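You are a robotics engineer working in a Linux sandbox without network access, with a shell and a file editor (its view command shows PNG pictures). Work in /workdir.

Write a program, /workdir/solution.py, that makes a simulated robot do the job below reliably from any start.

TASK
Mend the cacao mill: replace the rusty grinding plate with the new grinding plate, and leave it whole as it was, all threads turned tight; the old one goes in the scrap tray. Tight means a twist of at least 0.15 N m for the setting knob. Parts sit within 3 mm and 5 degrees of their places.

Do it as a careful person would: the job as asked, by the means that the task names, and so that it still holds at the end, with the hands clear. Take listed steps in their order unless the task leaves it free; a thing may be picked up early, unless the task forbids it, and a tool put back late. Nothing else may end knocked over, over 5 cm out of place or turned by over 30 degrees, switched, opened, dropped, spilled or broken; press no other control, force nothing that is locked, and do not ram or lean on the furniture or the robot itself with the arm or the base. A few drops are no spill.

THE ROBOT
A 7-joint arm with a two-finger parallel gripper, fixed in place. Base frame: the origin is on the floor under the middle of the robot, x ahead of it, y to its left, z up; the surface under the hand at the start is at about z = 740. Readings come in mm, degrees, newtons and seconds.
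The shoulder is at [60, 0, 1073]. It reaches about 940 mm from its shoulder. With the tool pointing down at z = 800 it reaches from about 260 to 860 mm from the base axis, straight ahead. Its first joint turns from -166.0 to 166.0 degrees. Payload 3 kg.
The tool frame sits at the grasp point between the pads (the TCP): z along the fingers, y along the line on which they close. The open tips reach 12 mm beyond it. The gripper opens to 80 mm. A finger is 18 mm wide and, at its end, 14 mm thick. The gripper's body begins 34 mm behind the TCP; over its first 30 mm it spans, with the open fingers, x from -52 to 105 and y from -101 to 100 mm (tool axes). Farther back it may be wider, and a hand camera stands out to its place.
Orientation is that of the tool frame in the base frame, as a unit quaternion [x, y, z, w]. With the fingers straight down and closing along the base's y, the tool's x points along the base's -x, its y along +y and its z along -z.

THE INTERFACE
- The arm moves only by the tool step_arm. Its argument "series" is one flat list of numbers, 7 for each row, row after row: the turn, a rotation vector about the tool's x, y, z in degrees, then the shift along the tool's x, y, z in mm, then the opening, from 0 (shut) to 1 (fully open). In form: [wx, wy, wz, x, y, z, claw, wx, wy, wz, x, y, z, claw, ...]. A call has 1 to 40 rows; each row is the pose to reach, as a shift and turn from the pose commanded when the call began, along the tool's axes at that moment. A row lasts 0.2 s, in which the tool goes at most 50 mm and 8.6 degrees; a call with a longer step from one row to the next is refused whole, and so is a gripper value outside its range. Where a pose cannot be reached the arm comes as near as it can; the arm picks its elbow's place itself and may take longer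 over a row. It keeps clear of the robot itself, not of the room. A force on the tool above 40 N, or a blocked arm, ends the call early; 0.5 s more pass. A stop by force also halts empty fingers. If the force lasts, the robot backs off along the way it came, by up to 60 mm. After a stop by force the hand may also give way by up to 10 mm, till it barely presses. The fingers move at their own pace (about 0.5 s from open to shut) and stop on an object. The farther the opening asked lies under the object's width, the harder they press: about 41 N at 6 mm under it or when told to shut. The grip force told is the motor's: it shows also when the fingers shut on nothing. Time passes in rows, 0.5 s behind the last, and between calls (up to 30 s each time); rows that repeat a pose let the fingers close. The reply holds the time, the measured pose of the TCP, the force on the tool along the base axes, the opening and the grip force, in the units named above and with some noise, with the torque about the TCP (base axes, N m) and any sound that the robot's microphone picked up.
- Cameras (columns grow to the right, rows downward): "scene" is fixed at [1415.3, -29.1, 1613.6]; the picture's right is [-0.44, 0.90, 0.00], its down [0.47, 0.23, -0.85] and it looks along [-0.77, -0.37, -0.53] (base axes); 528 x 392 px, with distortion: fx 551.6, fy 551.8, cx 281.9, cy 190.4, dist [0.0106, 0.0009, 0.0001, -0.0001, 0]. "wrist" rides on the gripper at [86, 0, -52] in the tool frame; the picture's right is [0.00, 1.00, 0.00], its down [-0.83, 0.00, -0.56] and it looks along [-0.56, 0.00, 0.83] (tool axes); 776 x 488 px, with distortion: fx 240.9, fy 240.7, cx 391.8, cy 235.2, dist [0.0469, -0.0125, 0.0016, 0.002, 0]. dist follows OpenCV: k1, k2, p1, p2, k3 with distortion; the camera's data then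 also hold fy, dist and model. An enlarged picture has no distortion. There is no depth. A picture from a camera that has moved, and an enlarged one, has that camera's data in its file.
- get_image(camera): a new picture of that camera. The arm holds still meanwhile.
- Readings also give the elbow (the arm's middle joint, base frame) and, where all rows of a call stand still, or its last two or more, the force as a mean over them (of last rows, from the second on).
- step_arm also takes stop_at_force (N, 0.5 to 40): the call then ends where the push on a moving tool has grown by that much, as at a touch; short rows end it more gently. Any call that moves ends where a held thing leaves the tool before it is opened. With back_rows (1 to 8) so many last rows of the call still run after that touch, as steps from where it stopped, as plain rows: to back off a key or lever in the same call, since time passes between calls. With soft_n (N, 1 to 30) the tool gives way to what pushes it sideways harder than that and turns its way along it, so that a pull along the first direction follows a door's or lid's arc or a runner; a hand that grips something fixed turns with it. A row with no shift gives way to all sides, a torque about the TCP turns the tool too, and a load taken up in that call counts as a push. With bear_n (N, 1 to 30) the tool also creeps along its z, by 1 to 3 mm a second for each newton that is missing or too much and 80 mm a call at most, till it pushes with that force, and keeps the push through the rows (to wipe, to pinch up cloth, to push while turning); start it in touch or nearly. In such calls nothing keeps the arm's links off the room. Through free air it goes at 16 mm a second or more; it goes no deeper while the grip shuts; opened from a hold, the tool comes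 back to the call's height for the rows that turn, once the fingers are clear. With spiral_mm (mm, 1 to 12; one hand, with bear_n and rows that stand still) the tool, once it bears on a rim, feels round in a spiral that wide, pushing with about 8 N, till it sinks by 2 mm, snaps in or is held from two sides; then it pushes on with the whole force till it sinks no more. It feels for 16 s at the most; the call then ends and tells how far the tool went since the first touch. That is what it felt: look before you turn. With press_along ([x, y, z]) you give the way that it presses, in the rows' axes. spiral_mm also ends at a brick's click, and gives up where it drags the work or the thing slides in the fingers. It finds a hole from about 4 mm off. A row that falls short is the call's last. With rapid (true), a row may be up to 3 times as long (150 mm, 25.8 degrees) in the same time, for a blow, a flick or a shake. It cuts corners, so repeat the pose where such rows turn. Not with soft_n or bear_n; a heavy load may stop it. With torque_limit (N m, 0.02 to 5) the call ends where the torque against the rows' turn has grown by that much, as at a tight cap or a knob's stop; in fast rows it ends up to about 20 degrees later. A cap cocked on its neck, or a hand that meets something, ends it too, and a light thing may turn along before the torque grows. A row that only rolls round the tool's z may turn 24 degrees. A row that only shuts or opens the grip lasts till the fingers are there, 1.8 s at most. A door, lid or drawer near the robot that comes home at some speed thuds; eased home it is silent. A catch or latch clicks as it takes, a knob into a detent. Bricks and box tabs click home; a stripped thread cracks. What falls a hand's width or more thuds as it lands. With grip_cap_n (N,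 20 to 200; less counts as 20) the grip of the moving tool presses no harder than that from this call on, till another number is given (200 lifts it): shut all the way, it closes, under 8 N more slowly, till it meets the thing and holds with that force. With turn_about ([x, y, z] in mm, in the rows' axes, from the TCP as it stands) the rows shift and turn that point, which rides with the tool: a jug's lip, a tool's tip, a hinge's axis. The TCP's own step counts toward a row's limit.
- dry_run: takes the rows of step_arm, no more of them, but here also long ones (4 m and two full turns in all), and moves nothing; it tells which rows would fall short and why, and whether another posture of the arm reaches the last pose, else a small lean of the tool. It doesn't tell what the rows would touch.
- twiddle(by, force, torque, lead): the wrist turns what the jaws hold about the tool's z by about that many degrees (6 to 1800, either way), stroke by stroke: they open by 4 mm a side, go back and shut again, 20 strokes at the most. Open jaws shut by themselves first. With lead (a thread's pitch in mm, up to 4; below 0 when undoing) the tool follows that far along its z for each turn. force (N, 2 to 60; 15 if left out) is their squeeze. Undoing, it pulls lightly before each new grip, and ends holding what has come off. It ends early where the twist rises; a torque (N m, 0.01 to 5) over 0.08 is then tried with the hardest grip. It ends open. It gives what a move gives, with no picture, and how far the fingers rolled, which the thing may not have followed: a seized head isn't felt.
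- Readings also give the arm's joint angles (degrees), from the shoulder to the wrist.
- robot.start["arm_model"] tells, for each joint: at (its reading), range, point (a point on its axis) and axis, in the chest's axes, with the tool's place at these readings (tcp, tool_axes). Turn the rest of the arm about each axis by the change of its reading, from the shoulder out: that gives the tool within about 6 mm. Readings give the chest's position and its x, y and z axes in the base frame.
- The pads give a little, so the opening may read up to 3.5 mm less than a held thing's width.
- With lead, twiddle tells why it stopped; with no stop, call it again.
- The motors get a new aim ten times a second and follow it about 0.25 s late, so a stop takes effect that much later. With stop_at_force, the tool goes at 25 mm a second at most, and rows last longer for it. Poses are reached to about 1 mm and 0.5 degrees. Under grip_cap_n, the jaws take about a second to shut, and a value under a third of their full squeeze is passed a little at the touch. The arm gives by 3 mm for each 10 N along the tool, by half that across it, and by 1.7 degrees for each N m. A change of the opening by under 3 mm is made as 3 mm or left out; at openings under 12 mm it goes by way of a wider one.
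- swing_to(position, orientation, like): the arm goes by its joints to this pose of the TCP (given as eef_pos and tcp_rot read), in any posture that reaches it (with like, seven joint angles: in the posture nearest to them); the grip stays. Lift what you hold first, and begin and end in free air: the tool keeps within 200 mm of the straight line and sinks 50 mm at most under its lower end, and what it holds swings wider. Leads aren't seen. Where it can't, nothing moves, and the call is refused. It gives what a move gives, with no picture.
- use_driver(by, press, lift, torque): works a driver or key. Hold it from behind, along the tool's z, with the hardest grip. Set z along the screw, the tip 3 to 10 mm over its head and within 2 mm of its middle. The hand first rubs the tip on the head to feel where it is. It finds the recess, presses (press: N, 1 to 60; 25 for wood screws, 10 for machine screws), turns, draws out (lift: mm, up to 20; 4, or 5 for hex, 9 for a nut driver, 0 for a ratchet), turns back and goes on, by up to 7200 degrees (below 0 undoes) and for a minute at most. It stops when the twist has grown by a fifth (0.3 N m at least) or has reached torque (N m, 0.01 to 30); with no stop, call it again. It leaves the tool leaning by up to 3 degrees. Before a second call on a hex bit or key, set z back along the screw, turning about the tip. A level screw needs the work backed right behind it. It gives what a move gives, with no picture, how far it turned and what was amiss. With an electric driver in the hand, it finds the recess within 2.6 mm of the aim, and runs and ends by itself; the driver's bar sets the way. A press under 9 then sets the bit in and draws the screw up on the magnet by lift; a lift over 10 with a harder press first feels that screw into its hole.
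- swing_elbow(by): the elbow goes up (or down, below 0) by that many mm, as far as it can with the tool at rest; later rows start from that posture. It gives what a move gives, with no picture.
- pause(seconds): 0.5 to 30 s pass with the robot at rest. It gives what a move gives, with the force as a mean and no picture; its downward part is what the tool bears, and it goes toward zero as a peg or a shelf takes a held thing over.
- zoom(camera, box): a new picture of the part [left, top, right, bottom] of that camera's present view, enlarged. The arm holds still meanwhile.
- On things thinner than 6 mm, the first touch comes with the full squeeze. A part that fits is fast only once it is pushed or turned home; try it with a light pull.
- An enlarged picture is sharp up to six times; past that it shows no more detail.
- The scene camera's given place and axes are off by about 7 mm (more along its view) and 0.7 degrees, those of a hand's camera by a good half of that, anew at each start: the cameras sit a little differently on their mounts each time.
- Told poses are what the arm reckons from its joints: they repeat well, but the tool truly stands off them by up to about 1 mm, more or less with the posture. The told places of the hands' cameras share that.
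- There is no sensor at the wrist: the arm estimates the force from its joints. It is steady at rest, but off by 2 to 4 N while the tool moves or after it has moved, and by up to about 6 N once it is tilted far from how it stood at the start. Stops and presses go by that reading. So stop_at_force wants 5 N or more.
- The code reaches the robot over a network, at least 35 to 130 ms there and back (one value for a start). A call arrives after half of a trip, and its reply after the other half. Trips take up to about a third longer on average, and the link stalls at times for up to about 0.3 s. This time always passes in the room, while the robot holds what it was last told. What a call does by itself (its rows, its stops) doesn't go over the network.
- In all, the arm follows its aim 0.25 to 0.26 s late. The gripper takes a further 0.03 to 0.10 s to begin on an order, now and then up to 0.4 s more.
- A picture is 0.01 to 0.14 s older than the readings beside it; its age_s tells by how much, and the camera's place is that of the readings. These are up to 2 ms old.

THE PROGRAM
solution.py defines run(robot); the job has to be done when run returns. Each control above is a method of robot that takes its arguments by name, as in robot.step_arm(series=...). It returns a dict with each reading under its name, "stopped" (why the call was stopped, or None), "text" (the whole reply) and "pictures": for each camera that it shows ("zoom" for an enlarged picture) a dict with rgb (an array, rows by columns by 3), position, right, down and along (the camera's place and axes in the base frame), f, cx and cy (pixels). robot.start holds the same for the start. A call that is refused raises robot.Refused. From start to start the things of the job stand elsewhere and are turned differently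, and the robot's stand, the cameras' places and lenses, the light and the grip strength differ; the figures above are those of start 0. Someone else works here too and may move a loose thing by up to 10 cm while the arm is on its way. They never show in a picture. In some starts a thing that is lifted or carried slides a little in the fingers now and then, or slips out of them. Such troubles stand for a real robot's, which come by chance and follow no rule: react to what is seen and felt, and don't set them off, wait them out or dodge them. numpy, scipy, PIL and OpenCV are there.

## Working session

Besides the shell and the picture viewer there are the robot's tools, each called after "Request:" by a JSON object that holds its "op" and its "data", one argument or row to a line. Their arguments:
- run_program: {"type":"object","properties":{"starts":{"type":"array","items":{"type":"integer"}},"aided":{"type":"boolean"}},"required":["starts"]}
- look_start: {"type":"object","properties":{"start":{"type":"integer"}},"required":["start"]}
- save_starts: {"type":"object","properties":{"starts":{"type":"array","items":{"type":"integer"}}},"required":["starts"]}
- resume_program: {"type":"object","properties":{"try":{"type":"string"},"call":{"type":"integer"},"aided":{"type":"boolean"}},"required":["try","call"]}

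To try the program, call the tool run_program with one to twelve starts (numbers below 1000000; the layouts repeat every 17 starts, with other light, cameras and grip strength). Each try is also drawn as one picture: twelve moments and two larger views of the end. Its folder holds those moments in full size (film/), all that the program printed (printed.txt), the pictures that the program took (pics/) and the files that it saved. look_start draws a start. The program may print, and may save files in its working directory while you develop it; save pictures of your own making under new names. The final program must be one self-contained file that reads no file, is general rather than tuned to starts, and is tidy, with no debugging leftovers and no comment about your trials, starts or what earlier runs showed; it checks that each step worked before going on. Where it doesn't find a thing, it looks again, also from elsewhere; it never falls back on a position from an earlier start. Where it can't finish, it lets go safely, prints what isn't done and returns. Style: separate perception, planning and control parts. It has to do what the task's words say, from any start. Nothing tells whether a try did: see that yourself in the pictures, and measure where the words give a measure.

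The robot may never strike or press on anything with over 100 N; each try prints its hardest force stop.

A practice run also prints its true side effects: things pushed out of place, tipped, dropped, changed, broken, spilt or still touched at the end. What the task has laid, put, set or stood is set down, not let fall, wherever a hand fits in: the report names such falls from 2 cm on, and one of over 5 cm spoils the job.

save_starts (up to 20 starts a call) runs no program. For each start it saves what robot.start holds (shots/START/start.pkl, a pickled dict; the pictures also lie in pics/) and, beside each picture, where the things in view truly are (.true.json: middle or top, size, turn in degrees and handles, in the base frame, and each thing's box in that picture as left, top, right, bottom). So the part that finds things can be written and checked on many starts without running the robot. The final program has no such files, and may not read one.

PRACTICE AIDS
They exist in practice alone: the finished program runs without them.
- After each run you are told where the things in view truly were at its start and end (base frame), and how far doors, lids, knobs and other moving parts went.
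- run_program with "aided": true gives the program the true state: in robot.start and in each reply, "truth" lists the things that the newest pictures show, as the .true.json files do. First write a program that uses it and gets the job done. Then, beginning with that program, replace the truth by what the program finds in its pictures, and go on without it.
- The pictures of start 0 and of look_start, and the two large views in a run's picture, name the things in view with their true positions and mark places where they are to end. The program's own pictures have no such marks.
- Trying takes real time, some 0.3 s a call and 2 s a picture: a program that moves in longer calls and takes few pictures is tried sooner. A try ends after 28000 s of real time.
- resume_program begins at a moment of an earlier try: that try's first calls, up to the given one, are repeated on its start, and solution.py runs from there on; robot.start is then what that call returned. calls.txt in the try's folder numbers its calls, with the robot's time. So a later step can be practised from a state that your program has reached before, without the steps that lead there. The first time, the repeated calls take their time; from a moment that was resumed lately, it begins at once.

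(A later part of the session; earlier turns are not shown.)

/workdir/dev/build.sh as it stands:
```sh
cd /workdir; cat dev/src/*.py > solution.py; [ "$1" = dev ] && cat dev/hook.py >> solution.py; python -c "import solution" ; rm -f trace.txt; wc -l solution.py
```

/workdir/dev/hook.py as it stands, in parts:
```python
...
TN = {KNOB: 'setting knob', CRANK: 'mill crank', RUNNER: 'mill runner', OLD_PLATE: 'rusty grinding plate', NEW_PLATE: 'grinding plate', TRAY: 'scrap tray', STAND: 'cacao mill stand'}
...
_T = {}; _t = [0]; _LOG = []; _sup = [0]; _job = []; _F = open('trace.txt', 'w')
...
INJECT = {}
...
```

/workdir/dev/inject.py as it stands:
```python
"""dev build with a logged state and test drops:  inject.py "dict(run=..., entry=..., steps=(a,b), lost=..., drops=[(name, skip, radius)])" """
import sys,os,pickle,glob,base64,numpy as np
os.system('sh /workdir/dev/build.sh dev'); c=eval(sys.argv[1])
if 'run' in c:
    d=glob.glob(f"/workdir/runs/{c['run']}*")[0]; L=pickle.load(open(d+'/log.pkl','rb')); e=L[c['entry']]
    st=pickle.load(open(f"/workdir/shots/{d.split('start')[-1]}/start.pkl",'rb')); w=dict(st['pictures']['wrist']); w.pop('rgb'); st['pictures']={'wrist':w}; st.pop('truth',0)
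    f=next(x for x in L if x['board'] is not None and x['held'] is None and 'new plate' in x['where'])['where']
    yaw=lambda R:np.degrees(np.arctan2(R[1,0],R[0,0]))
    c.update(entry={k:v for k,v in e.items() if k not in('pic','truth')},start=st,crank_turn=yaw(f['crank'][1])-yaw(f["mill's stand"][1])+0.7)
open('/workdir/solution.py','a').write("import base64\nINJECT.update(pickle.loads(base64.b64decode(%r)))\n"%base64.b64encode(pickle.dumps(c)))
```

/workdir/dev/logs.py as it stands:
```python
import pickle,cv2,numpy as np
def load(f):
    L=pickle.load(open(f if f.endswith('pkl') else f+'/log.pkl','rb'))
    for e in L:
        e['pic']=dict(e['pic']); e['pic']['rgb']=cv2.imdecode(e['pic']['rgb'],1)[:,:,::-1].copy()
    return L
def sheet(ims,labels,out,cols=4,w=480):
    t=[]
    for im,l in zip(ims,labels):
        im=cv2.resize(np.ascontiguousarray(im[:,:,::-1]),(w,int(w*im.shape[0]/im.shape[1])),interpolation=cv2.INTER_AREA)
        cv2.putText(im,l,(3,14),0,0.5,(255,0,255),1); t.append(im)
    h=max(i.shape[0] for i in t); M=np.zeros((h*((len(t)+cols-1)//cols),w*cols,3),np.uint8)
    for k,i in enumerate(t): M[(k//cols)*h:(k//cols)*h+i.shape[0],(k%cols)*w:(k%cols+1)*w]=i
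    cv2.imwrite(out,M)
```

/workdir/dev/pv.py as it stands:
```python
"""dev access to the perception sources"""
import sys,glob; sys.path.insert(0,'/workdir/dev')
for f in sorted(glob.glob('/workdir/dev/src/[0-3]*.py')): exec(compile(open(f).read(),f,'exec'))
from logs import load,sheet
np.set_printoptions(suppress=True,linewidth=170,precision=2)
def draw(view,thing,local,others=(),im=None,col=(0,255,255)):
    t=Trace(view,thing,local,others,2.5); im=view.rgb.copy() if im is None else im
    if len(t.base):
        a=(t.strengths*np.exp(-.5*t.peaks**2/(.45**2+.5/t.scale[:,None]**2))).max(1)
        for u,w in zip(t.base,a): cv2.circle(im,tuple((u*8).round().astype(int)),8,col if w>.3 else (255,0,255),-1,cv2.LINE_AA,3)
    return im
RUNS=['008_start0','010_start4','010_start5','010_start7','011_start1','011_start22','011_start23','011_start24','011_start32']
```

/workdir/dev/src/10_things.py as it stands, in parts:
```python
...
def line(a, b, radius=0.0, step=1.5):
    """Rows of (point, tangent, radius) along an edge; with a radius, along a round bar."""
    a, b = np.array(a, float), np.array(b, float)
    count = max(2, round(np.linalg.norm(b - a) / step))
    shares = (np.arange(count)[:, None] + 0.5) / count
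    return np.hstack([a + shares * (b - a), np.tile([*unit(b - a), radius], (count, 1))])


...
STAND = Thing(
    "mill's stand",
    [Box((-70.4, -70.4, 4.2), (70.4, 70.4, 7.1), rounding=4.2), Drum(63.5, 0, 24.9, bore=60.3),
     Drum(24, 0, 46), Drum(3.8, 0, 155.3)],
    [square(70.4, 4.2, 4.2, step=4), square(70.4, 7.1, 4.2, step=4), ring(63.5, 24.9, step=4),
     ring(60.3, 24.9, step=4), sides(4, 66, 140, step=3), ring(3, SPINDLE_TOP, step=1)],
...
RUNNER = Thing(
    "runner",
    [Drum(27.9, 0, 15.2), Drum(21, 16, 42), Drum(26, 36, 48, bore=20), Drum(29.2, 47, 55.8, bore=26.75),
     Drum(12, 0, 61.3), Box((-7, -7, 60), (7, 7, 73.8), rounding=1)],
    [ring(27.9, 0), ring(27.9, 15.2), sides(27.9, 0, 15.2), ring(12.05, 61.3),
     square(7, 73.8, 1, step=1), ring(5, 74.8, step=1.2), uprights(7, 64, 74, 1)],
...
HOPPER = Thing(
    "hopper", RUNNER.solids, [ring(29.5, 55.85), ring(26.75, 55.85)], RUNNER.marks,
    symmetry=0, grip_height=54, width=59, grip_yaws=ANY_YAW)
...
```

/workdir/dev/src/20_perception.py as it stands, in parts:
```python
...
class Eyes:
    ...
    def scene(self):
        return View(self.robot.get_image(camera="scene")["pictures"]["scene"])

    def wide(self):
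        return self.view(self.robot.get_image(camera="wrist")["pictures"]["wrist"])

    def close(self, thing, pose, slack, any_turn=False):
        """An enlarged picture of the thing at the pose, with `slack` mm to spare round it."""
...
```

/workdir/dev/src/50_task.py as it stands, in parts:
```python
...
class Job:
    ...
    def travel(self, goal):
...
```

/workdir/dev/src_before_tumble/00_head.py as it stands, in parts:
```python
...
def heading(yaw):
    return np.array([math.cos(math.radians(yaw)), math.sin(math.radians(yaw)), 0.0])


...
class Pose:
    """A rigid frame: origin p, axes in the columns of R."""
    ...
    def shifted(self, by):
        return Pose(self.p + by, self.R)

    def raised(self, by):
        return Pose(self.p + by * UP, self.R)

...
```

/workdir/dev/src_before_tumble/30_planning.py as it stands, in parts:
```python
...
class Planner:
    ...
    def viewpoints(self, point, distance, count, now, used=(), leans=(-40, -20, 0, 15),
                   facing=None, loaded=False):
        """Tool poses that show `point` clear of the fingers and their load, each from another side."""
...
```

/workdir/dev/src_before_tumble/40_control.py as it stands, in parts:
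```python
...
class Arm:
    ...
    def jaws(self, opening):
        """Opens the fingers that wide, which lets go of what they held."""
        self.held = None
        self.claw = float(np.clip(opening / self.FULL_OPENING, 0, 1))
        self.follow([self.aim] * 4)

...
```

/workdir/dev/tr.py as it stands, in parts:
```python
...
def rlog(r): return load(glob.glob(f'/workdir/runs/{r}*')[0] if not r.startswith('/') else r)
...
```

Request:
{"op": "resume_program", "data": {
  "try": "runs/021_start115",
  "call": 147,
  "aided": true
}}

```text
start 115: the program ran to its end; ended at 380 s after 6 calls; force stops 0; side effects: none; picture: runs/030_start115/film.png
truly, at the start (base frame, mm): grinding plate middle [438.0, -428.0, 760.0], turned -122.0 degrees; mill runner middle [605.0, -467.0, 851.0], turned -180.0 degrees; copper hopper middle [605.0, -467.0, 850.0], turned -180.0 degrees; mill crank middle [565.0, -467.0, 898.0], turned -180.0 degrees; setting knob middle [605.0, -467.0, 905.0], turned -180.0 degrees; rusty grinding plate middle [605.0, -467.0, 806.0], turned -180.0 degrees; scrap top [415.0, -580.0, 756.0], turned -151.0 degrees
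truly, at the end (base frame, mm): grinding plate middle [438.0, -428.0, 760.0], turned -122.0 degrees; mill runner middle [570.0, -523.0, 815.0], turned 180.0 degrees; copper hopper middle [560.0, -527.0, 816.0], turned -176.0 degrees; mill crank middle [467.0, -328.0, 775.0], turned -180.0 degrees; setting knob middle [724.0, -327.0, 764.0], turned 47.0 degrees; rusty grinding plate middle [605.0, -467.0, 806.0], turned -180.0 degrees; scrap top [415.0, -580.0, 756.0], turned -151.0 degrees; cacao mill stand middle [605.0, -467.0, 830.0], turned -180.0 degrees; cacao mill work board middle [605.0, -427.0, 746.0], turned -180.0 degrees; scrap tray middle [415.0, -580.0, 762.0], turned -151.0 degrees; leaflet middle [625.0, -791.0, 873.0], turned -177.0 degrees
radius 61 [('mill runner', [-35, -56, 63], 6), ('copper hopper', [-45, -60, 64], 16)]
```

Request:
{"op": "resume_program", "data": {
  "try": "runs/021_start115",
  "call": 147,
  "aided": true
}}

```text
start 115: the program ran to its end; ended at 380 s after 6 calls; force stops 0; side effects: none; picture: runs/031_start115/film.png
truly, at the start (base frame, mm): grinding plate middle [438.0, -428.0, 760.0], turned -122.0 degrees; mill runner middle [605.0, -467.0, 851.0], turned -180.0 degrees; copper hopper middle [605.0, -467.0, 850.0], turned -180.0 degrees; mill crank middle [565.0, -467.0, 898.0], turned -180.0 degrees; setting knob middle [605.0, -467.0, 905.0], turned -180.0 degrees; rusty grinding plate middle [605.0, -467.0, 806.0], turned -180.0 degrees; scrap top [415.0, -580.0, 756.0], turned -151.0 degrees
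truly, at the end (base frame, mm): grinding plate middle [438.0, -428.0, 760.0], turned -122.0 degrees; mill runner middle [441.0, -508.0, 784.0], turned 128.0 degrees; copper hopper middle [435.0, -509.0, 796.0], turned 161.0 degrees; mill crank middle [467.0, -328.0, 775.0], turned -180.0 degrees; setting knob middle [724.0, -327.0, 764.0], turned 47.0 degrees; rusty grinding plate middle [605.0, -467.0, 806.0], turned -180.0 degrees; scrap top [411.0, -584.0, 756.0], turned -147.0 degrees; cacao mill stand middle [605.0, -467.0, 830.0], turned -180.0 degrees; scrap tray middle [411.0, -584.0, 762.0], turned -147.0 degrees; cacao mill work board middle [605.0, -427.0, 746.0], turned -180.0 degrees; leaflet middle [625.0, -791.0, 873.0], turned -177.0 degrees
radius 96 [('mill runner', [-164, -41, 32], 80), ('copper hopper', [-170, -42, 44], 67)]
```

```bash
cd /workdir/dev; cat >> hook.py <<'E'
def _collect(s):
    """drops the held part at a random spot beside the spindle and takes pictures of it"""
    import os
    r = np.random.default_rng(int.from_bytes(os.urandom(4), 'little')); arm = s.arm; part = arm.held
    rad = r.uniform(*INJECT['collect']); arm.line(arm.aim.shifted(rad * heading(r.uniform(0, 360))), 20); arm.jaws(part.opening); s.robot.pause(seconds=2)
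    arm.line(arm.aim.raised(60), 20); s.eyes.wide(); s.eyes.scene(); used = []
    for k in range(3):
        c = np.array(_T[TN[part]]['centre'], float); c[2] = min(c[2], 790)
        used += s.planner.viewpoints(np.r_[c[:2], 752], 260, 1, arm.pose, used); s.travel(used[-1]); s.eyes.wide()
        c = np.array(_T[TN[part]]['centre'], float); s.eyes.close(part, Pose(np.r_[c[:2], 752]), 25, True)
    print('radius', round(rad), [(n, (np.array(_T[n]['centre']) - s.bench.where[STAND].p).round(), _T[n]['tilt']) for n in [TN[part]] + [TN[HOPPER]] * (part is RUNNER)])
_mend = Job.mend
Job.mend = lambda s: _collect(s) if 'collect' in INJECT else _mend(s)
E
grep -n "held" ../runs/021_start115/trace.txt | cut -c1-40,100-140 | sed 's/ .*sup/ /' | tr '\n' ';'; grep "held" ../runs/021_start115/trace.txt | awk '{print $1,$3,$NF}' | tr '\n' ';'
```

```text
36: 294.6   twiddle -360 it has come off 1.2 -1.9] [ -57.   40.   22.   84.  -16.;38:  0.73 #26;41:  0.73 #28;50:  0.76 #32;53:  0.76 #34;62:  0.77 #38;65:  0.80 #40;74:  0.86 #44;77:  0.86 #46;86:  0.81 #50;90:  0.88 #52;102:  0.76 #58;106:  0.74 #60;117:  0.80 #66;121:  0.78 #68;123: 565.8   spiral [ 607.8 -466.1  889.rom two sides; the commanded pose is now ;131:  0.75 #72;135:  0.70 #74;294.6 -360 -192.];298.1 setting #26;301.6 setting #28;332.9 crank #32;336.9 crank #34;372.2 runner #38;377.1 runner #40;407.4 rusty #44;412.6 rusty #46;441.2 new #50;448.5 new #52;494.6 runner #58;499.5 runner #60;543.4 crank #66;547.2 crank #68;565.8 [ one;588.6 setting #72;592.5 setting #74;
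```

```bash
cd /workdir; python dev/inject.py "dict(run='021_start115',entry=38,steps=(3,4),collect=(15,95))"
```

```text
1838 solution.py
```

Request:
{"op": "resume_program", "data": {
  "try": "runs/021_start115",
  "call": 147,
  "aided": true
}}

```text
start 115: the program ran to its end; ended at 399 s after 18 calls; force stops 0; side effects: none; picture: runs/032_start115/film.png
truly, at the start (base frame, mm): grinding plate middle [438.0, -428.0, 760.0], turned -122.0 degrees; mill runner middle [605.0, -467.0, 851.0], turned -180.0 degrees; copper hopper middle [605.0, -467.0, 850.0], turned -180.0 degrees; mill crank middle [565.0, -467.0, 898.0], turned -180.0 degrees; setting knob middle [605.0, -467.0, 905.0], turned -180.0 degrees; rusty grinding plate middle [605.0, -467.0, 806.0], turned -180.0 degrees; scrap top [415.0, -580.0, 756.0], turned -151.0 degrees
truly, at the end (base frame, mm): grinding plate middle [438.0, -428.0, 760.0], turned -122.0 degrees; mill runner middle [598.0, -393.0, 788.0], turned -169.0 degrees; copper hopper middle [601.0, -369.0, 783.0], turned -177.0 degrees; mill crank middle [467.0, -328.0, 775.0], turned -180.0 degrees; setting knob middle [724.0, -327.0, 764.0], turned 47.0 degrees; rusty grinding plate middle [605.0, -467.0, 806.0], turned -180.0 degrees; scrap top [415.0, -580.0, 756.0], turned -151.0 degrees; cacao mill stand middle [605.0, -467.0, 830.0], turned -180.0 degrees; cacao mill work board middle [605.0, -427.0, 746.0], turned -180.0 degrees; scrap tray middle [415.0, -580.0, 762.0], turned -151.0 degrees; leaflet middle [625.0, -791.0, 873.0], turned -177.0 degrees
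radius 32 [('mill runner', array([-7., 74., 36.]), 94), ('copper hopper', array([-4., 98., 31.]), 100)]
```

Request:
{"op": "resume_program", "data": {
  "try": "runs/021_start115",
  "call": 147,
  "aided": true
}}

```text
start 115: the program ran to its end; ended at 398 s after 17 calls; force stops 0; side effects: none; picture: runs/033_start115/film.png
truly, at the start (base frame, mm): grinding plate middle [438.0, -428.0, 760.0], turned -122.0 degrees; mill runner middle [605.0, -467.0, 851.0], turned -180.0 degrees; copper hopper middle [605.0, -467.0, 850.0], turned -180.0 degrees; mill crank middle [565.0, -467.0, 898.0], turned -180.0 degrees; setting knob middle [605.0, -467.0, 905.0], turned -180.0 degrees; rusty grinding plate middle [605.0, -467.0, 806.0], turned -180.0 degrees; scrap top [415.0, -580.0, 756.0], turned -151.0 degrees
truly, at the end (base frame, mm): grinding plate middle [438.0, -428.0, 760.0], turned -122.0 degrees; mill runner middle [560.0, -657.0, 760.0], turned -86.0 degrees; copper hopper middle [554.0, -661.0, 768.0], turned -88.0 degrees; mill crank middle [467.0, -328.0, 775.0], turned -180.0 degrees; setting knob middle [724.0, -327.0, 764.0], turned 47.0 degrees; rusty grinding plate middle [605.0, -467.0, 806.0], turned -180.0 degrees; scrap top [415.0, -581.0, 756.0], turned -152.0 degrees; leaflet middle [625.0, -791.0, 873.0], turned -177.0 degrees; cacao mill stand middle [605.0, -467.0, 830.0], turned -180.0 degrees; scrap tray middle [415.0, -581.0, 762.0], turned -152.0 degrees; cacao mill work board middle [605.0, -427.0, 746.0], turned -180.0 degrees
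radius 71 [('mill runner', array([ -45., -190.,    8.]), 105), ('copper hopper', array([ -51., -194.,   16.]), 90)]
```

Request:
{"op": "resume_program", "data": {
  "try": "runs/021_start115",
  "call": 147,
  "aided": true
}}

```text
start 115: the program ran to its end; ended at 397 s after 17 calls; force stops 0; side effects: none; picture: runs/034_start115/film.png
truly, at the start (base frame, mm): grinding plate middle [438.0, -428.0, 760.0], turned -122.0 degrees; mill runner middle [605.0, -467.0, 851.0], turned -180.0 degrees; copper hopper middle [605.0, -467.0, 850.0], turned -180.0 degrees; mill crank middle [565.0, -467.0, 898.0], turned -180.0 degrees; setting knob middle [605.0, -467.0, 905.0], turned -180.0 degrees; rusty grinding plate middle [605.0, -467.0, 806.0], turned -180.0 degrees; scrap top [415.0, -580.0, 756.0], turned -151.0 degrees
truly, at the end (base frame, mm): grinding plate middle [438.0, -428.0, 760.0], turned -122.0 degrees; mill runner middle [600.0, -611.0, 766.0], turned 179.0 degrees; copper hopper middle [599.0, -619.0, 771.0], turned 176.0 degrees; mill crank middle [467.0, -328.0, 775.0], turned -180.0 degrees; setting knob middle [724.0, -327.0, 764.0], turned 47.0 degrees; rusty grinding plate middle [605.0, -467.0, 806.0], turned -180.0 degrees; scrap top [415.0, -580.0, 756.0], turned -151.0 degrees; cacao mill stand middle [605.0, -467.0, 830.0], turned -180.0 degrees; cacao mill work board middle [605.0, -427.0, 746.0], turned -180.0 degrees; leaflet middle [625.0, -791.0, 873.0], turned -177.0 degrees; scrap tray middle [415.0, -580.0, 762.0], turned -151.0 degrees
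radius 66 [('mill runner', array([  -5., -144.,   14.]), 116), ('copper hopper', array([  -6., -152.,   19.]), 95)]
```

```bash
cd /workdir; python dev/inject.py "dict(run='021_start115',entry=26,steps=(1,2),collect=(12,75))"; cd dev; cat > zs.py <<'E'
from tr import *
ims=[];lb=[]
for r in sys.argv[2:]:
    L=rlog(r); z=[k for k,e in enumerate(L) if 'dist' not in e['pic'] or not any(e['pic']['dist'])]
    for k in z[-int(sys.argv[1]):]: ims.append(L[k]['pic']['rgb']); lb.append(f'{r} #{k}')
sheet(ims,lb,'/tmp/a.png',3,500)
E
python zs.py 3 032 033 034
```

```text
1838 solution.py
```

View /tmp/a.png

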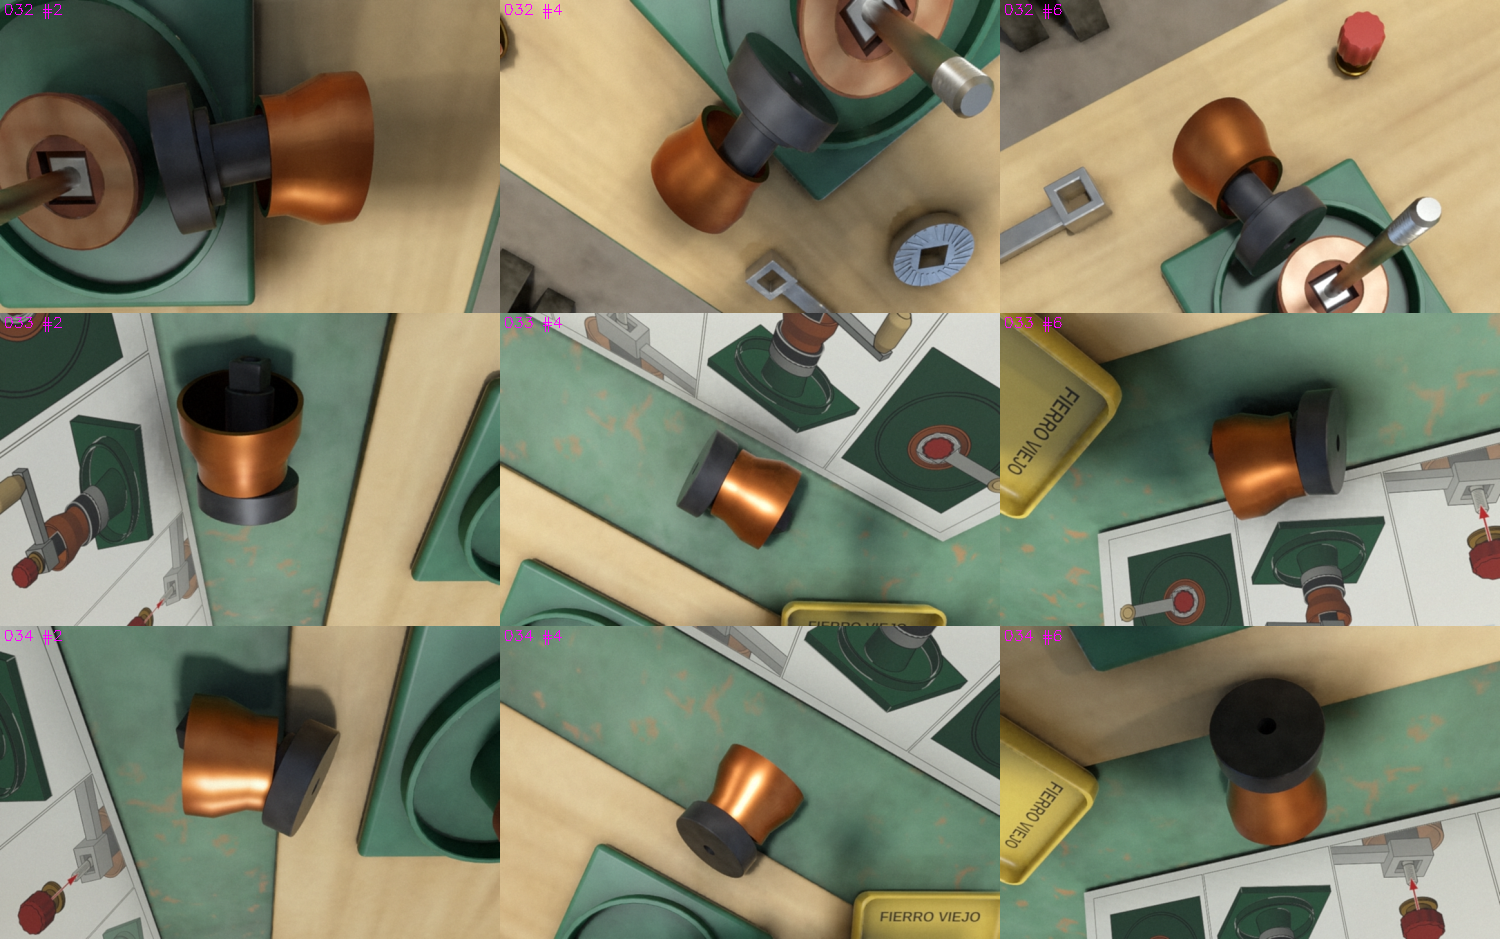

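Request:
{"op": "resume_program", "data": {
  "try": "runs/021_start115",
  "call": 96,
  "aided": true
}}

```text
start 115: the program ran to its end; ended at 319 s after 16 calls; force stops 0; side effects: none; picture: runs/035_start115/film.png
truly, at the start (base frame, mm): grinding plate middle [438.0, -428.0, 760.0], turned -122.0 degrees; mill runner middle [605.0, -467.0, 851.0], turned -180.0 degrees; copper hopper middle [605.0, -467.0, 850.0], turned -180.0 degrees; mill crank middle [565.0, -467.0, 898.0], turned -180.0 degrees; setting knob middle [605.0, -467.0, 905.0], turned -180.0 degrees; rusty grinding plate middle [605.0, -467.0, 806.0], turned -180.0 degrees; scrap top [415.0, -580.0, 756.0], turned -151.0 degrees
truly, at the end (base frame, mm): grinding plate middle [438.0, -428.0, 760.0], turned -122.0 degrees; mill runner middle [605.0, -467.0, 851.0], turned -180.0 degrees; copper hopper middle [605.0, -467.0, 850.0], turned -180.0 degrees; mill crank middle [564.0, -466.0, 897.0], turned -180.0 degrees; setting knob middle [678.0, -309.0, 764.0], turned -102.0 degrees; rusty grinding plate middle [605.0, -467.0, 806.0], turned -180.0 degrees; cacao mill stand middle [605.0, -467.0, 830.0], turned -180.0 degrees; cacao mill work board middle [605.0, -427.0, 746.0], turned -180.0 degrees; scrap tray middle [415.0, -580.0, 762.0], turned -151.0 degrees; leaflet middle [625.0, -791.0, 873.0], turned -177.0 degrees
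radius 26 [('setting knob', array([ 73., 158.,  12.]), 180)]
```

Request:
{"op": "resume_program", "data": {
  "try": "runs/021_start115",
  "call": 96,
  "aided": true
}}

```text
start 115: the program ran to its end; ended at 319 s after 16 calls; force stops 0; side effects: none; picture: runs/036_start115/film.png
truly, at the start (base frame, mm): grinding plate middle [438.0, -428.0, 760.0], turned -122.0 degrees; mill runner middle [605.0, -467.0, 851.0], turned -180.0 degrees; copper hopper middle [605.0, -467.0, 850.0], turned -180.0 degrees; mill crank middle [565.0, -467.0, 898.0], turned -180.0 degrees; setting knob middle [605.0, -467.0, 905.0], turned -180.0 degrees; rusty grinding plate middle [605.0, -467.0, 806.0], turned -180.0 degrees; scrap top [415.0, -580.0, 756.0], turned -151.0 degrees
truly, at the end (base frame, mm): grinding plate middle [438.0, -428.0, 760.0], turned -122.0 degrees; mill runner middle [605.0, -467.0, 851.0], turned -180.0 degrees; copper hopper middle [605.0, -467.0, 850.0], turned -180.0 degrees; mill crank middle [564.0, -466.0, 897.0], turned -180.0 degrees; setting knob middle [645.0, -420.0, 790.0], turned 47.0 degrees; rusty grinding plate middle [605.0, -467.0, 806.0], turned -180.0 degrees; scrap top [415.0, -580.0, 756.0], turned -151.0 degrees; cacao mill stand middle [605.0, -467.0, 830.0], turned -180.0 degrees; cacao mill work board middle [605.0, -427.0, 746.0], turned -180.0 degrees; scrap tray middle [415.0, -580.0, 762.0], turned -151.0 degrees; leaflet middle [625.0, -791.0, 873.0], turned -177.0 degrees
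radius 61 [('setting knob', array([40., 47., 38.]), 0)]
```

Request:
{"op": "resume_program", "data": {
  "try": "runs/021_start115",
  "call": 96,
  "aided": true
}}

```text
start 115: the program ran to its end; ended at 319 s after 16 calls; force stops 0; side effects: none; picture: runs/037_start115/film.png
truly, at the start (base frame, mm): grinding plate middle [438.0, -428.0, 760.0], turned -122.0 degrees; mill runner middle [605.0, -467.0, 851.0], turned -180.0 degrees; copper hopper middle [605.0, -467.0, 850.0], turned -180.0 degrees; mill crank middle [565.0, -467.0, 898.0], turned -180.0 degrees; setting knob middle [605.0, -467.0, 905.0], turned -180.0 degrees; rusty grinding plate middle [605.0, -467.0, 806.0], turned -180.0 degrees; scrap top [415.0, -580.0, 756.0], turned -151.0 degrees
truly, at the end (base frame, mm): grinding plate middle [438.0, -428.0, 760.0], turned -122.0 degrees; mill runner middle [605.0, -467.0, 851.0], turned -180.0 degrees; copper hopper middle [605.0, -467.0, 850.0], turned -180.0 degrees; mill crank middle [564.0, -466.0, 897.0], turned -180.0 degrees; setting knob middle [596.0, -333.0, 765.0], turned -124.0 degrees; rusty grinding plate middle [605.0, -467.0, 806.0], turned -180.0 degrees; scrap top [415.0, -580.0, 756.0], turned -151.0 degrees; cacao mill stand middle [605.0, -467.0, 830.0], turned -180.0 degrees; cacao mill work board middle [605.0, -427.0, 746.0], turned -180.0 degrees; scrap tray middle [415.0, -580.0, 762.0], turned -151.0 degrees; leaflet middle [625.0, -791.0, 873.0], turned -177.0 degrees
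radius 62 [('setting knob', array([ -9., 134.,  13.]), 90)]
```

Request:
{"op": "resume_program", "data": {
  "try": "runs/021_start115",
  "call": 96,
  "aided": true
}}

```text
start 115: the program ran to its end; ended at 320 s after 16 calls; force stops 0; side effects: none; picture: runs/038_start115/film.png
truly, at the start (base frame, mm): grinding plate middle [438.0, -428.0, 760.0], turned -122.0 degrees; mill runner middle [605.0, -467.0, 851.0], turned -180.0 degrees; copper hopper middle [605.0, -467.0, 850.0], turned -180.0 degrees; mill crank middle [565.0, -467.0, 898.0], turned -180.0 degrees; setting knob middle [605.0, -467.0, 905.0], turned -180.0 degrees; rusty grinding plate middle [605.0, -467.0, 806.0], turned -180.0 degrees; scrap top [415.0, -580.0, 756.0], turned -151.0 degrees
truly, at the end (base frame, mm): grinding plate middle [438.0, -428.0, 760.0], turned -122.0 degrees; mill runner middle [605.0, -467.0, 851.0], turned -180.0 degrees; copper hopper middle [605.0, -467.0, 850.0], turned -180.0 degrees; mill crank middle [564.0, -466.0, 897.0], turned -180.0 degrees; setting knob middle [504.0, -487.0, 765.0], turned 82.0 degrees; rusty grinding plate middle [605.0, -467.0, 806.0], turned -180.0 degrees; scrap top [415.0, -580.0, 756.0], turned -151.0 degrees; scrap tray middle [415.0, -580.0, 762.0], turned -151.0 degrees; cacao mill stand middle [605.0, -467.0, 830.0], turned -180.0 degrees; leaflet middle [625.0, -791.0, 873.0], turned -177.0 degrees; cacao mill work board middle [605.0, -427.0, 746.0], turned -180.0 degrees; yellow t-shirt middle [49.0, -660.0, 768.0], its own corners (two of the hem, then the upper outer ends) [[67.0, -597.0, 742.0], [-20.0, -626.0, 742.0], [-47.0, -656.0, 741.0], [132.0, -616.0, 741.0]],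 the middle of its top edge [28.0, -760.0, 742.0], 20% lying open; folded teal t-shirt middle [32.0, -413.0, 771.0], turned -179.0 degrees; folded white t-shirt middle [35.0, -411.0, 750.0], turned 179.0 degrees
radius 34 [('setting knob', array([-101.,  -20.,   13.]), 90)]
```

```bash
cd /workdir; python dev/inject.py "dict(run='021_start115',entry=32,steps=(2,3),collect=(12,85))"
```

```text
1838 solution.py
```

Request:
{"op": "resume_program", "data": {
  "try": "runs/021_start115",
  "call": 120,
  "aided": true
}}

```text
start 115: the program ran to its end; ended at 358 s after 18 calls; force stops 0; side effects: none; picture: runs/039_start115/film.png
truly, at the start (base frame, mm): grinding plate middle [438.0, -428.0, 760.0], turned -122.0 degrees; mill runner middle [605.0, -467.0, 851.0], turned -180.0 degrees; copper hopper middle [605.0, -467.0, 850.0], turned -180.0 degrees; mill crank middle [565.0, -467.0, 898.0], turned -180.0 degrees; setting knob middle [605.0, -467.0, 905.0], turned -180.0 degrees; rusty grinding plate middle [605.0, -467.0, 806.0], turned -180.0 degrees; scrap top [415.0, -580.0, 756.0], turned -151.0 degrees
truly, at the end (base frame, mm): grinding plate middle [438.0, -428.0, 760.0], turned -122.0 degrees; mill runner middle [605.0, -467.0, 851.0], turned 180.0 degrees; copper hopper middle [605.0, -467.0, 850.0], turned 180.0 degrees; mill crank middle [431.0, -507.0, 768.0], turned 37.0 degrees; setting knob middle [724.0, -327.0, 764.0], turned 47.0 degrees; rusty grinding plate middle [605.0, -467.0, 806.0], turned -180.0 degrees; scrap top [415.0, -580.0, 756.0], turned -150.0 degrees; scrap tray middle [415.0, -580.0, 762.0], turned -150.0 degrees; cacao mill stand middle [605.0, -467.0, 830.0], turned -180.0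 degrees; cacao mill work board middle [605.0, -427.0, 746.0], turned -180.0 degrees; leaflet middle [625.0, -791.0, 873.0], turned -177.0 degrees; yellow t-shirt middle [49.0, -660.0, 768.0], its own corners (two of the hem, then the upper outer ends) [[67.0, -597.0, 742.0], [-20.0, -626.0, 742.0], [-47.0, -656.0, 741.0], [132.0, -616.0, 741.0]], the middle of its top edge [28.0, -760.0, 742.0], 20% lying open
radius 46 [('mill crank', array([-174.,  -40.,   16.]), 128)]
```

Request:
{"op": "resume_program", "data": {
  "try": "runs/021_start115",
  "call": 120,
  "aided": true
}}

```text
start 115: the program ran to its end; ended at 358 s after 18 calls; force stops 0; side effects: none; picture: runs/040_start115/film.png
truly, at the start (base frame, mm): grinding plate middle [438.0, -428.0, 760.0], turned -122.0 degrees; mill runner middle [605.0, -467.0, 851.0], turned -180.0 degrees; copper hopper middle [605.0, -467.0, 850.0], turned -180.0 degrees; mill crank middle [565.0, -467.0, 898.0], turned -180.0 degrees; setting knob middle [605.0, -467.0, 905.0], turned -180.0 degrees; rusty grinding plate middle [605.0, -467.0, 806.0], turned -180.0 degrees; scrap top [415.0, -580.0, 756.0], turned -151.0 degrees
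truly, at the end (base frame, mm): grinding plate middle [438.0, -428.0, 760.0], turned -122.0 degrees; mill runner middle [605.0, -467.0, 851.0], turned 180.0 degrees; copper hopper middle [605.0, -467.0, 850.0], turned 180.0 degrees; mill crank middle [483.0, -477.0, 781.0], turned -178.0 degrees; setting knob middle [724.0, -327.0, 764.0], turned 47.0 degrees; rusty grinding plate middle [605.0, -467.0, 806.0], turned -180.0 degrees; scrap top [415.0, -580.0, 756.0], turned -151.0 degrees; scrap tray middle [415.0, -580.0, 762.0], turned -151.0 degrees; cacao mill stand middle [605.0, -467.0, 830.0], turned -180.0 degrees; cacao mill work board middle [605.0, -427.0, 746.0], turned -180.0 degrees; leaflet middle [625.0, -791.0, 873.0], turned -177.0 degrees
radius 83 [('mill crank', array([-122.,  -10.,   29.]), 7)]
```

Request:
{"op": "resume_program", "data": {
  "try": "runs/021_start115",
  "call": 120,
  "aided": true
}}

```text
start 115: the program ran to its end; ended at 360 s after 18 calls; force stops 0; side effects: none; picture: runs/041_start115/film.png
truly, at the start (base frame, mm): grinding plate middle [438.0, -428.0, 760.0], turned -122.0 degrees; mill runner middle [605.0, -467.0, 851.0], turned -180.0 degrees; copper hopper middle [605.0, -467.0, 850.0], turned -180.0 degrees; mill crank middle [565.0, -467.0, 898.0], turned -180.0 degrees; setting knob middle [605.0, -467.0, 905.0], turned -180.0 degrees; rusty grinding plate middle [605.0, -467.0, 806.0], turned -180.0 degrees; scrap top [415.0, -580.0, 756.0], turned -151.0 degrees
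truly, at the end (base frame, mm): grinding plate middle [438.0, -428.0, 760.0], turned -122.0 degrees; mill runner middle [605.0, -467.0, 851.0], turned 180.0 degrees; copper hopper middle [605.0, -467.0, 850.0], turned 180.0 degrees; mill crank middle [517.0, -347.0, 766.0], turned -136.0 degrees; setting knob middle [724.0, -327.0, 764.0], turned 47.0 degrees; rusty grinding plate middle [605.0, -467.0, 806.0], turned -180.0 degrees; scrap top [415.0, -580.0, 756.0], turned -151.0 degrees; scrap tray middle [415.0, -580.0, 762.0], turned -151.0 degrees; cacao mill stand middle [605.0, -467.0, 830.0], turned -180.0 degrees; cacao mill work board middle [605.0, -427.0, 746.0], turned -180.0 degrees; leaflet middle [625.0, -791.0, 873.0], turned -177.0 degrees
radius 52 [('mill crank', array([-88., 120.,  14.]), 90)]
```

Request:
{"op": "resume_program", "data": {
  "try": "runs/021_start115",
  "call": 120,
  "aided": true
}}

```text
start 115: the program ran to its end; ended at 361 s after 18 calls; force stops 0; side effects: none; picture: runs/042_start115/film.png
truly, at the start (base frame, mm): grinding plate middle [438.0, -428.0, 760.0], turned -122.0 degrees; mill runner middle [605.0, -467.0, 851.0], turned -180.0 degrees; copper hopper middle [605.0, -467.0, 850.0], turned -180.0 degrees; mill crank middle [565.0, -467.0, 898.0], turned -180.0 degrees; setting knob middle [605.0, -467.0, 905.0], turned -180.0 degrees; rusty grinding plate middle [605.0, -467.0, 806.0], turned -180.0 degrees; scrap top [415.0, -580.0, 756.0], turned -151.0 degrees
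truly, at the end (base frame, mm): grinding plate middle [438.0, -428.0, 760.0], turned -122.0 degrees; mill runner middle [605.0, -467.0, 851.0], turned 180.0 degrees; copper hopper middle [605.0, -467.0, 850.0], turned 180.0 degrees; mill crank middle [507.0, -641.0, 754.0], turned 141.0 degrees; setting knob middle [724.0, -327.0, 764.0], turned 47.0 degrees; rusty grinding plate middle [605.0, -467.0, 806.0], turned -180.0 degrees; scrap top [382.0, -608.0, 754.0], turned -167.0 degrees; cacao mill stand middle [605.0, -467.0, 830.0], turned -180.0 degrees; scrap tray middle [382.0, -609.0, 760.0], turned -167.0 degrees; cacao mill work board middle [605.0, -427.0, 746.0], turned -180.0 degrees; leaflet middle [625.0, -792.0, 873.0], turned -177.0 degrees
radius 63 [('mill crank', array([ -98., -174.,    2.]), 90)]
```

```bash
cd /workdir; python dev/inject.py "dict(run='021_start115',entry=44,steps=(4,5),collect=(25,85))"
```

```text
1838 solution.py
```

Request:
{"op": "resume_program", "data": {
  "try": "runs/021_start115",
  "call": 170,
  "aided": true
}}

```text
start 115: the program ran to its end; ended at 434 s after 18 calls; force stops 0; side effects: km worn was dropped, not set down; picture: runs/043_start115/film.png
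truly, at the start (base frame, mm): grinding plate middle [438.0, -428.0, 760.0], turned -122.0 degrees; mill runner middle [605.0, -467.0, 851.0], turned -180.0 degrees; copper hopper middle [605.0, -467.0, 850.0], turned -180.0 degrees; mill crank middle [565.0, -467.0, 898.0], turned -180.0 degrees; setting knob middle [605.0, -467.0, 905.0], turned -180.0 degrees; rusty grinding plate middle [605.0, -467.0, 806.0], turned -180.0 degrees; scrap top [415.0, -580.0, 756.0], turned -151.0 degrees
truly, at the end (base frame, mm): grinding plate middle [438.0, -428.0, 760.0], turned -122.0 degrees; mill runner middle [286.0, -446.0, 789.0], turned 179.0 degrees; copper hopper middle [285.0, -447.0, 788.0], turned 180.0 degrees; mill crank middle [467.0, -328.0, 775.0], turned -180.0 degrees; setting knob middle [724.0, -327.0, 764.0], turned 47.0 degrees; rusty grinding plate middle [653.0, -443.0, 786.0], turned 177.0 degrees; scrap top [415.0, -580.0, 756.0], turned -151.0 degrees; cacao mill stand middle [605.0, -467.0, 830.0], turned -180.0 degrees; cacao mill work board middle [605.0, -427.0, 746.0], turned -180.0 degrees; scrap tray middle [415.0, -580.0, 762.0], turned -151.0 degrees; leaflet middle [625.0, -791.0, 873.0], turned -177.0 degrees
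radius 53 [('rusty grinding plate', array([48., 24., 34.]), 13)]
```

Request:
{"op": "resume_program", "data": {
  "try": "runs/021_start115",
  "call": 170,
  "aided": true
}}

```text
start 115: the program ran to its end; ended at 437 s after 15 calls; force stops 0; side effects: km worn was dropped, not set down; picture: runs/044_start115/film.png
truly, at the start (base frame, mm): grinding plate middle [438.0, -428.0, 760.0], turned -122.0 degrees; mill runner middle [605.0, -467.0, 851.0], turned -180.0 degrees; copper hopper middle [605.0, -467.0, 850.0], turned -180.0 degrees; mill crank middle [565.0, -467.0, 898.0], turned -180.0 degrees; setting knob middle [605.0, -467.0, 905.0], turned -180.0 degrees; rusty grinding plate middle [605.0, -467.0, 806.0], turned -180.0 degrees; scrap top [415.0, -580.0, 756.0], turned -151.0 degrees
truly, at the end (base frame, mm): grinding plate middle [438.0, -428.0, 760.0], turned -122.0 degrees; copper hopper middle [285.0, -447.0, 788.0], turned 180.0 degrees; mill crank middle [467.0, -328.0, 775.0], turned -180.0 degrees; setting knob middle [724.0, -327.0, 764.0], turned 47.0 degrees; rusty grinding plate middle [745.0, -503.0, 760.0], turned -39.0 degrees; scrap top [415.0, -580.0, 756.0], turned -151.0 degrees; cacao mill stand middle [605.0, -467.0, 830.0], turned -180.0 degrees; cacao mill work board middle [605.0, -427.0, 746.0], turned -180.0 degrees; scrap tray middle [415.0, -580.0, 762.0], turned -151.0 degrees; leaflet middle [625.0, -791.0, 873.0], turned -177.0 degrees
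Stopped: no clear route
Not done: put the rusty plate in the scrap tray
```

Request:
{"op": "resume_program", "data": {
  "try": "runs/021_start115",
  "call": 170,
  "aided": true
}}

```text
start 115: the program ran to its end; ended at 433 s after 18 calls; force stops 0; side effects: km worn was dropped, not set down; picture: runs/045_start115/film.png
truly, at the start (base frame, mm): grinding plate middle [438.0, -428.0, 760.0], turned -122.0 degrees; mill runner middle [605.0, -467.0, 851.0], turned -180.0 degrees; copper hopper middle [605.0, -467.0, 850.0], turned -180.0 degrees; mill crank middle [565.0, -467.0, 898.0], turned -180.0 degrees; setting knob middle [605.0, -467.0, 905.0], turned -180.0 degrees; rusty grinding plate middle [605.0, -467.0, 806.0], turned -180.0 degrees; scrap top [415.0, -580.0, 756.0], turned -151.0 degrees
truly, at the end (base frame, mm): grinding plate middle [438.0, -428.0, 760.0], turned -122.0 degrees; mill runner middle [286.0, -446.0, 789.0], turned 179.0 degrees; copper hopper middle [285.0, -447.0, 788.0], turned 180.0 degrees; mill crank middle [467.0, -328.0, 775.0], turned -180.0 degrees; setting knob middle [724.0, -327.0, 764.0], turned 47.0 degrees; rusty grinding plate middle [639.0, -351.0, 760.0], turned -180.0 degrees; scrap top [415.0, -580.0, 756.0], turned -151.0 degrees; cacao mill work board middle [605.0, -427.0, 746.0], turned -180.0 degrees; cacao mill stand middle [605.0, -467.0, 830.0], turned -180.0 degrees; scrap tray middle [415.0, -580.0, 762.0], turned -151.0 degrees
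radius 69 [('rusty grinding plate', array([ 34., 116.,   8.]), 0)]
```

```bash
cd /workdir/dev; python zs.py 2 039 040 041 042 043 035 036 037; cat ../runs/044*/trace.txt | cut -c1-150
```

```text
 419.4   at [ 701.3 -491.1  942. ] [-15.  15.  -0.] q [-34.  49.  -6.  67.  13.  51. -30.] gap 132
 427.4   at [ 694.3 -451.8  933.2] [135. -20.  -0.] q [ -47.   42.   14.   85.  -21.   36. -158.] gap 125
 427.4 TROUBLE ('no clear route',)
 427.4 BACK_OFF 
 437.0 END 8.637475172
```

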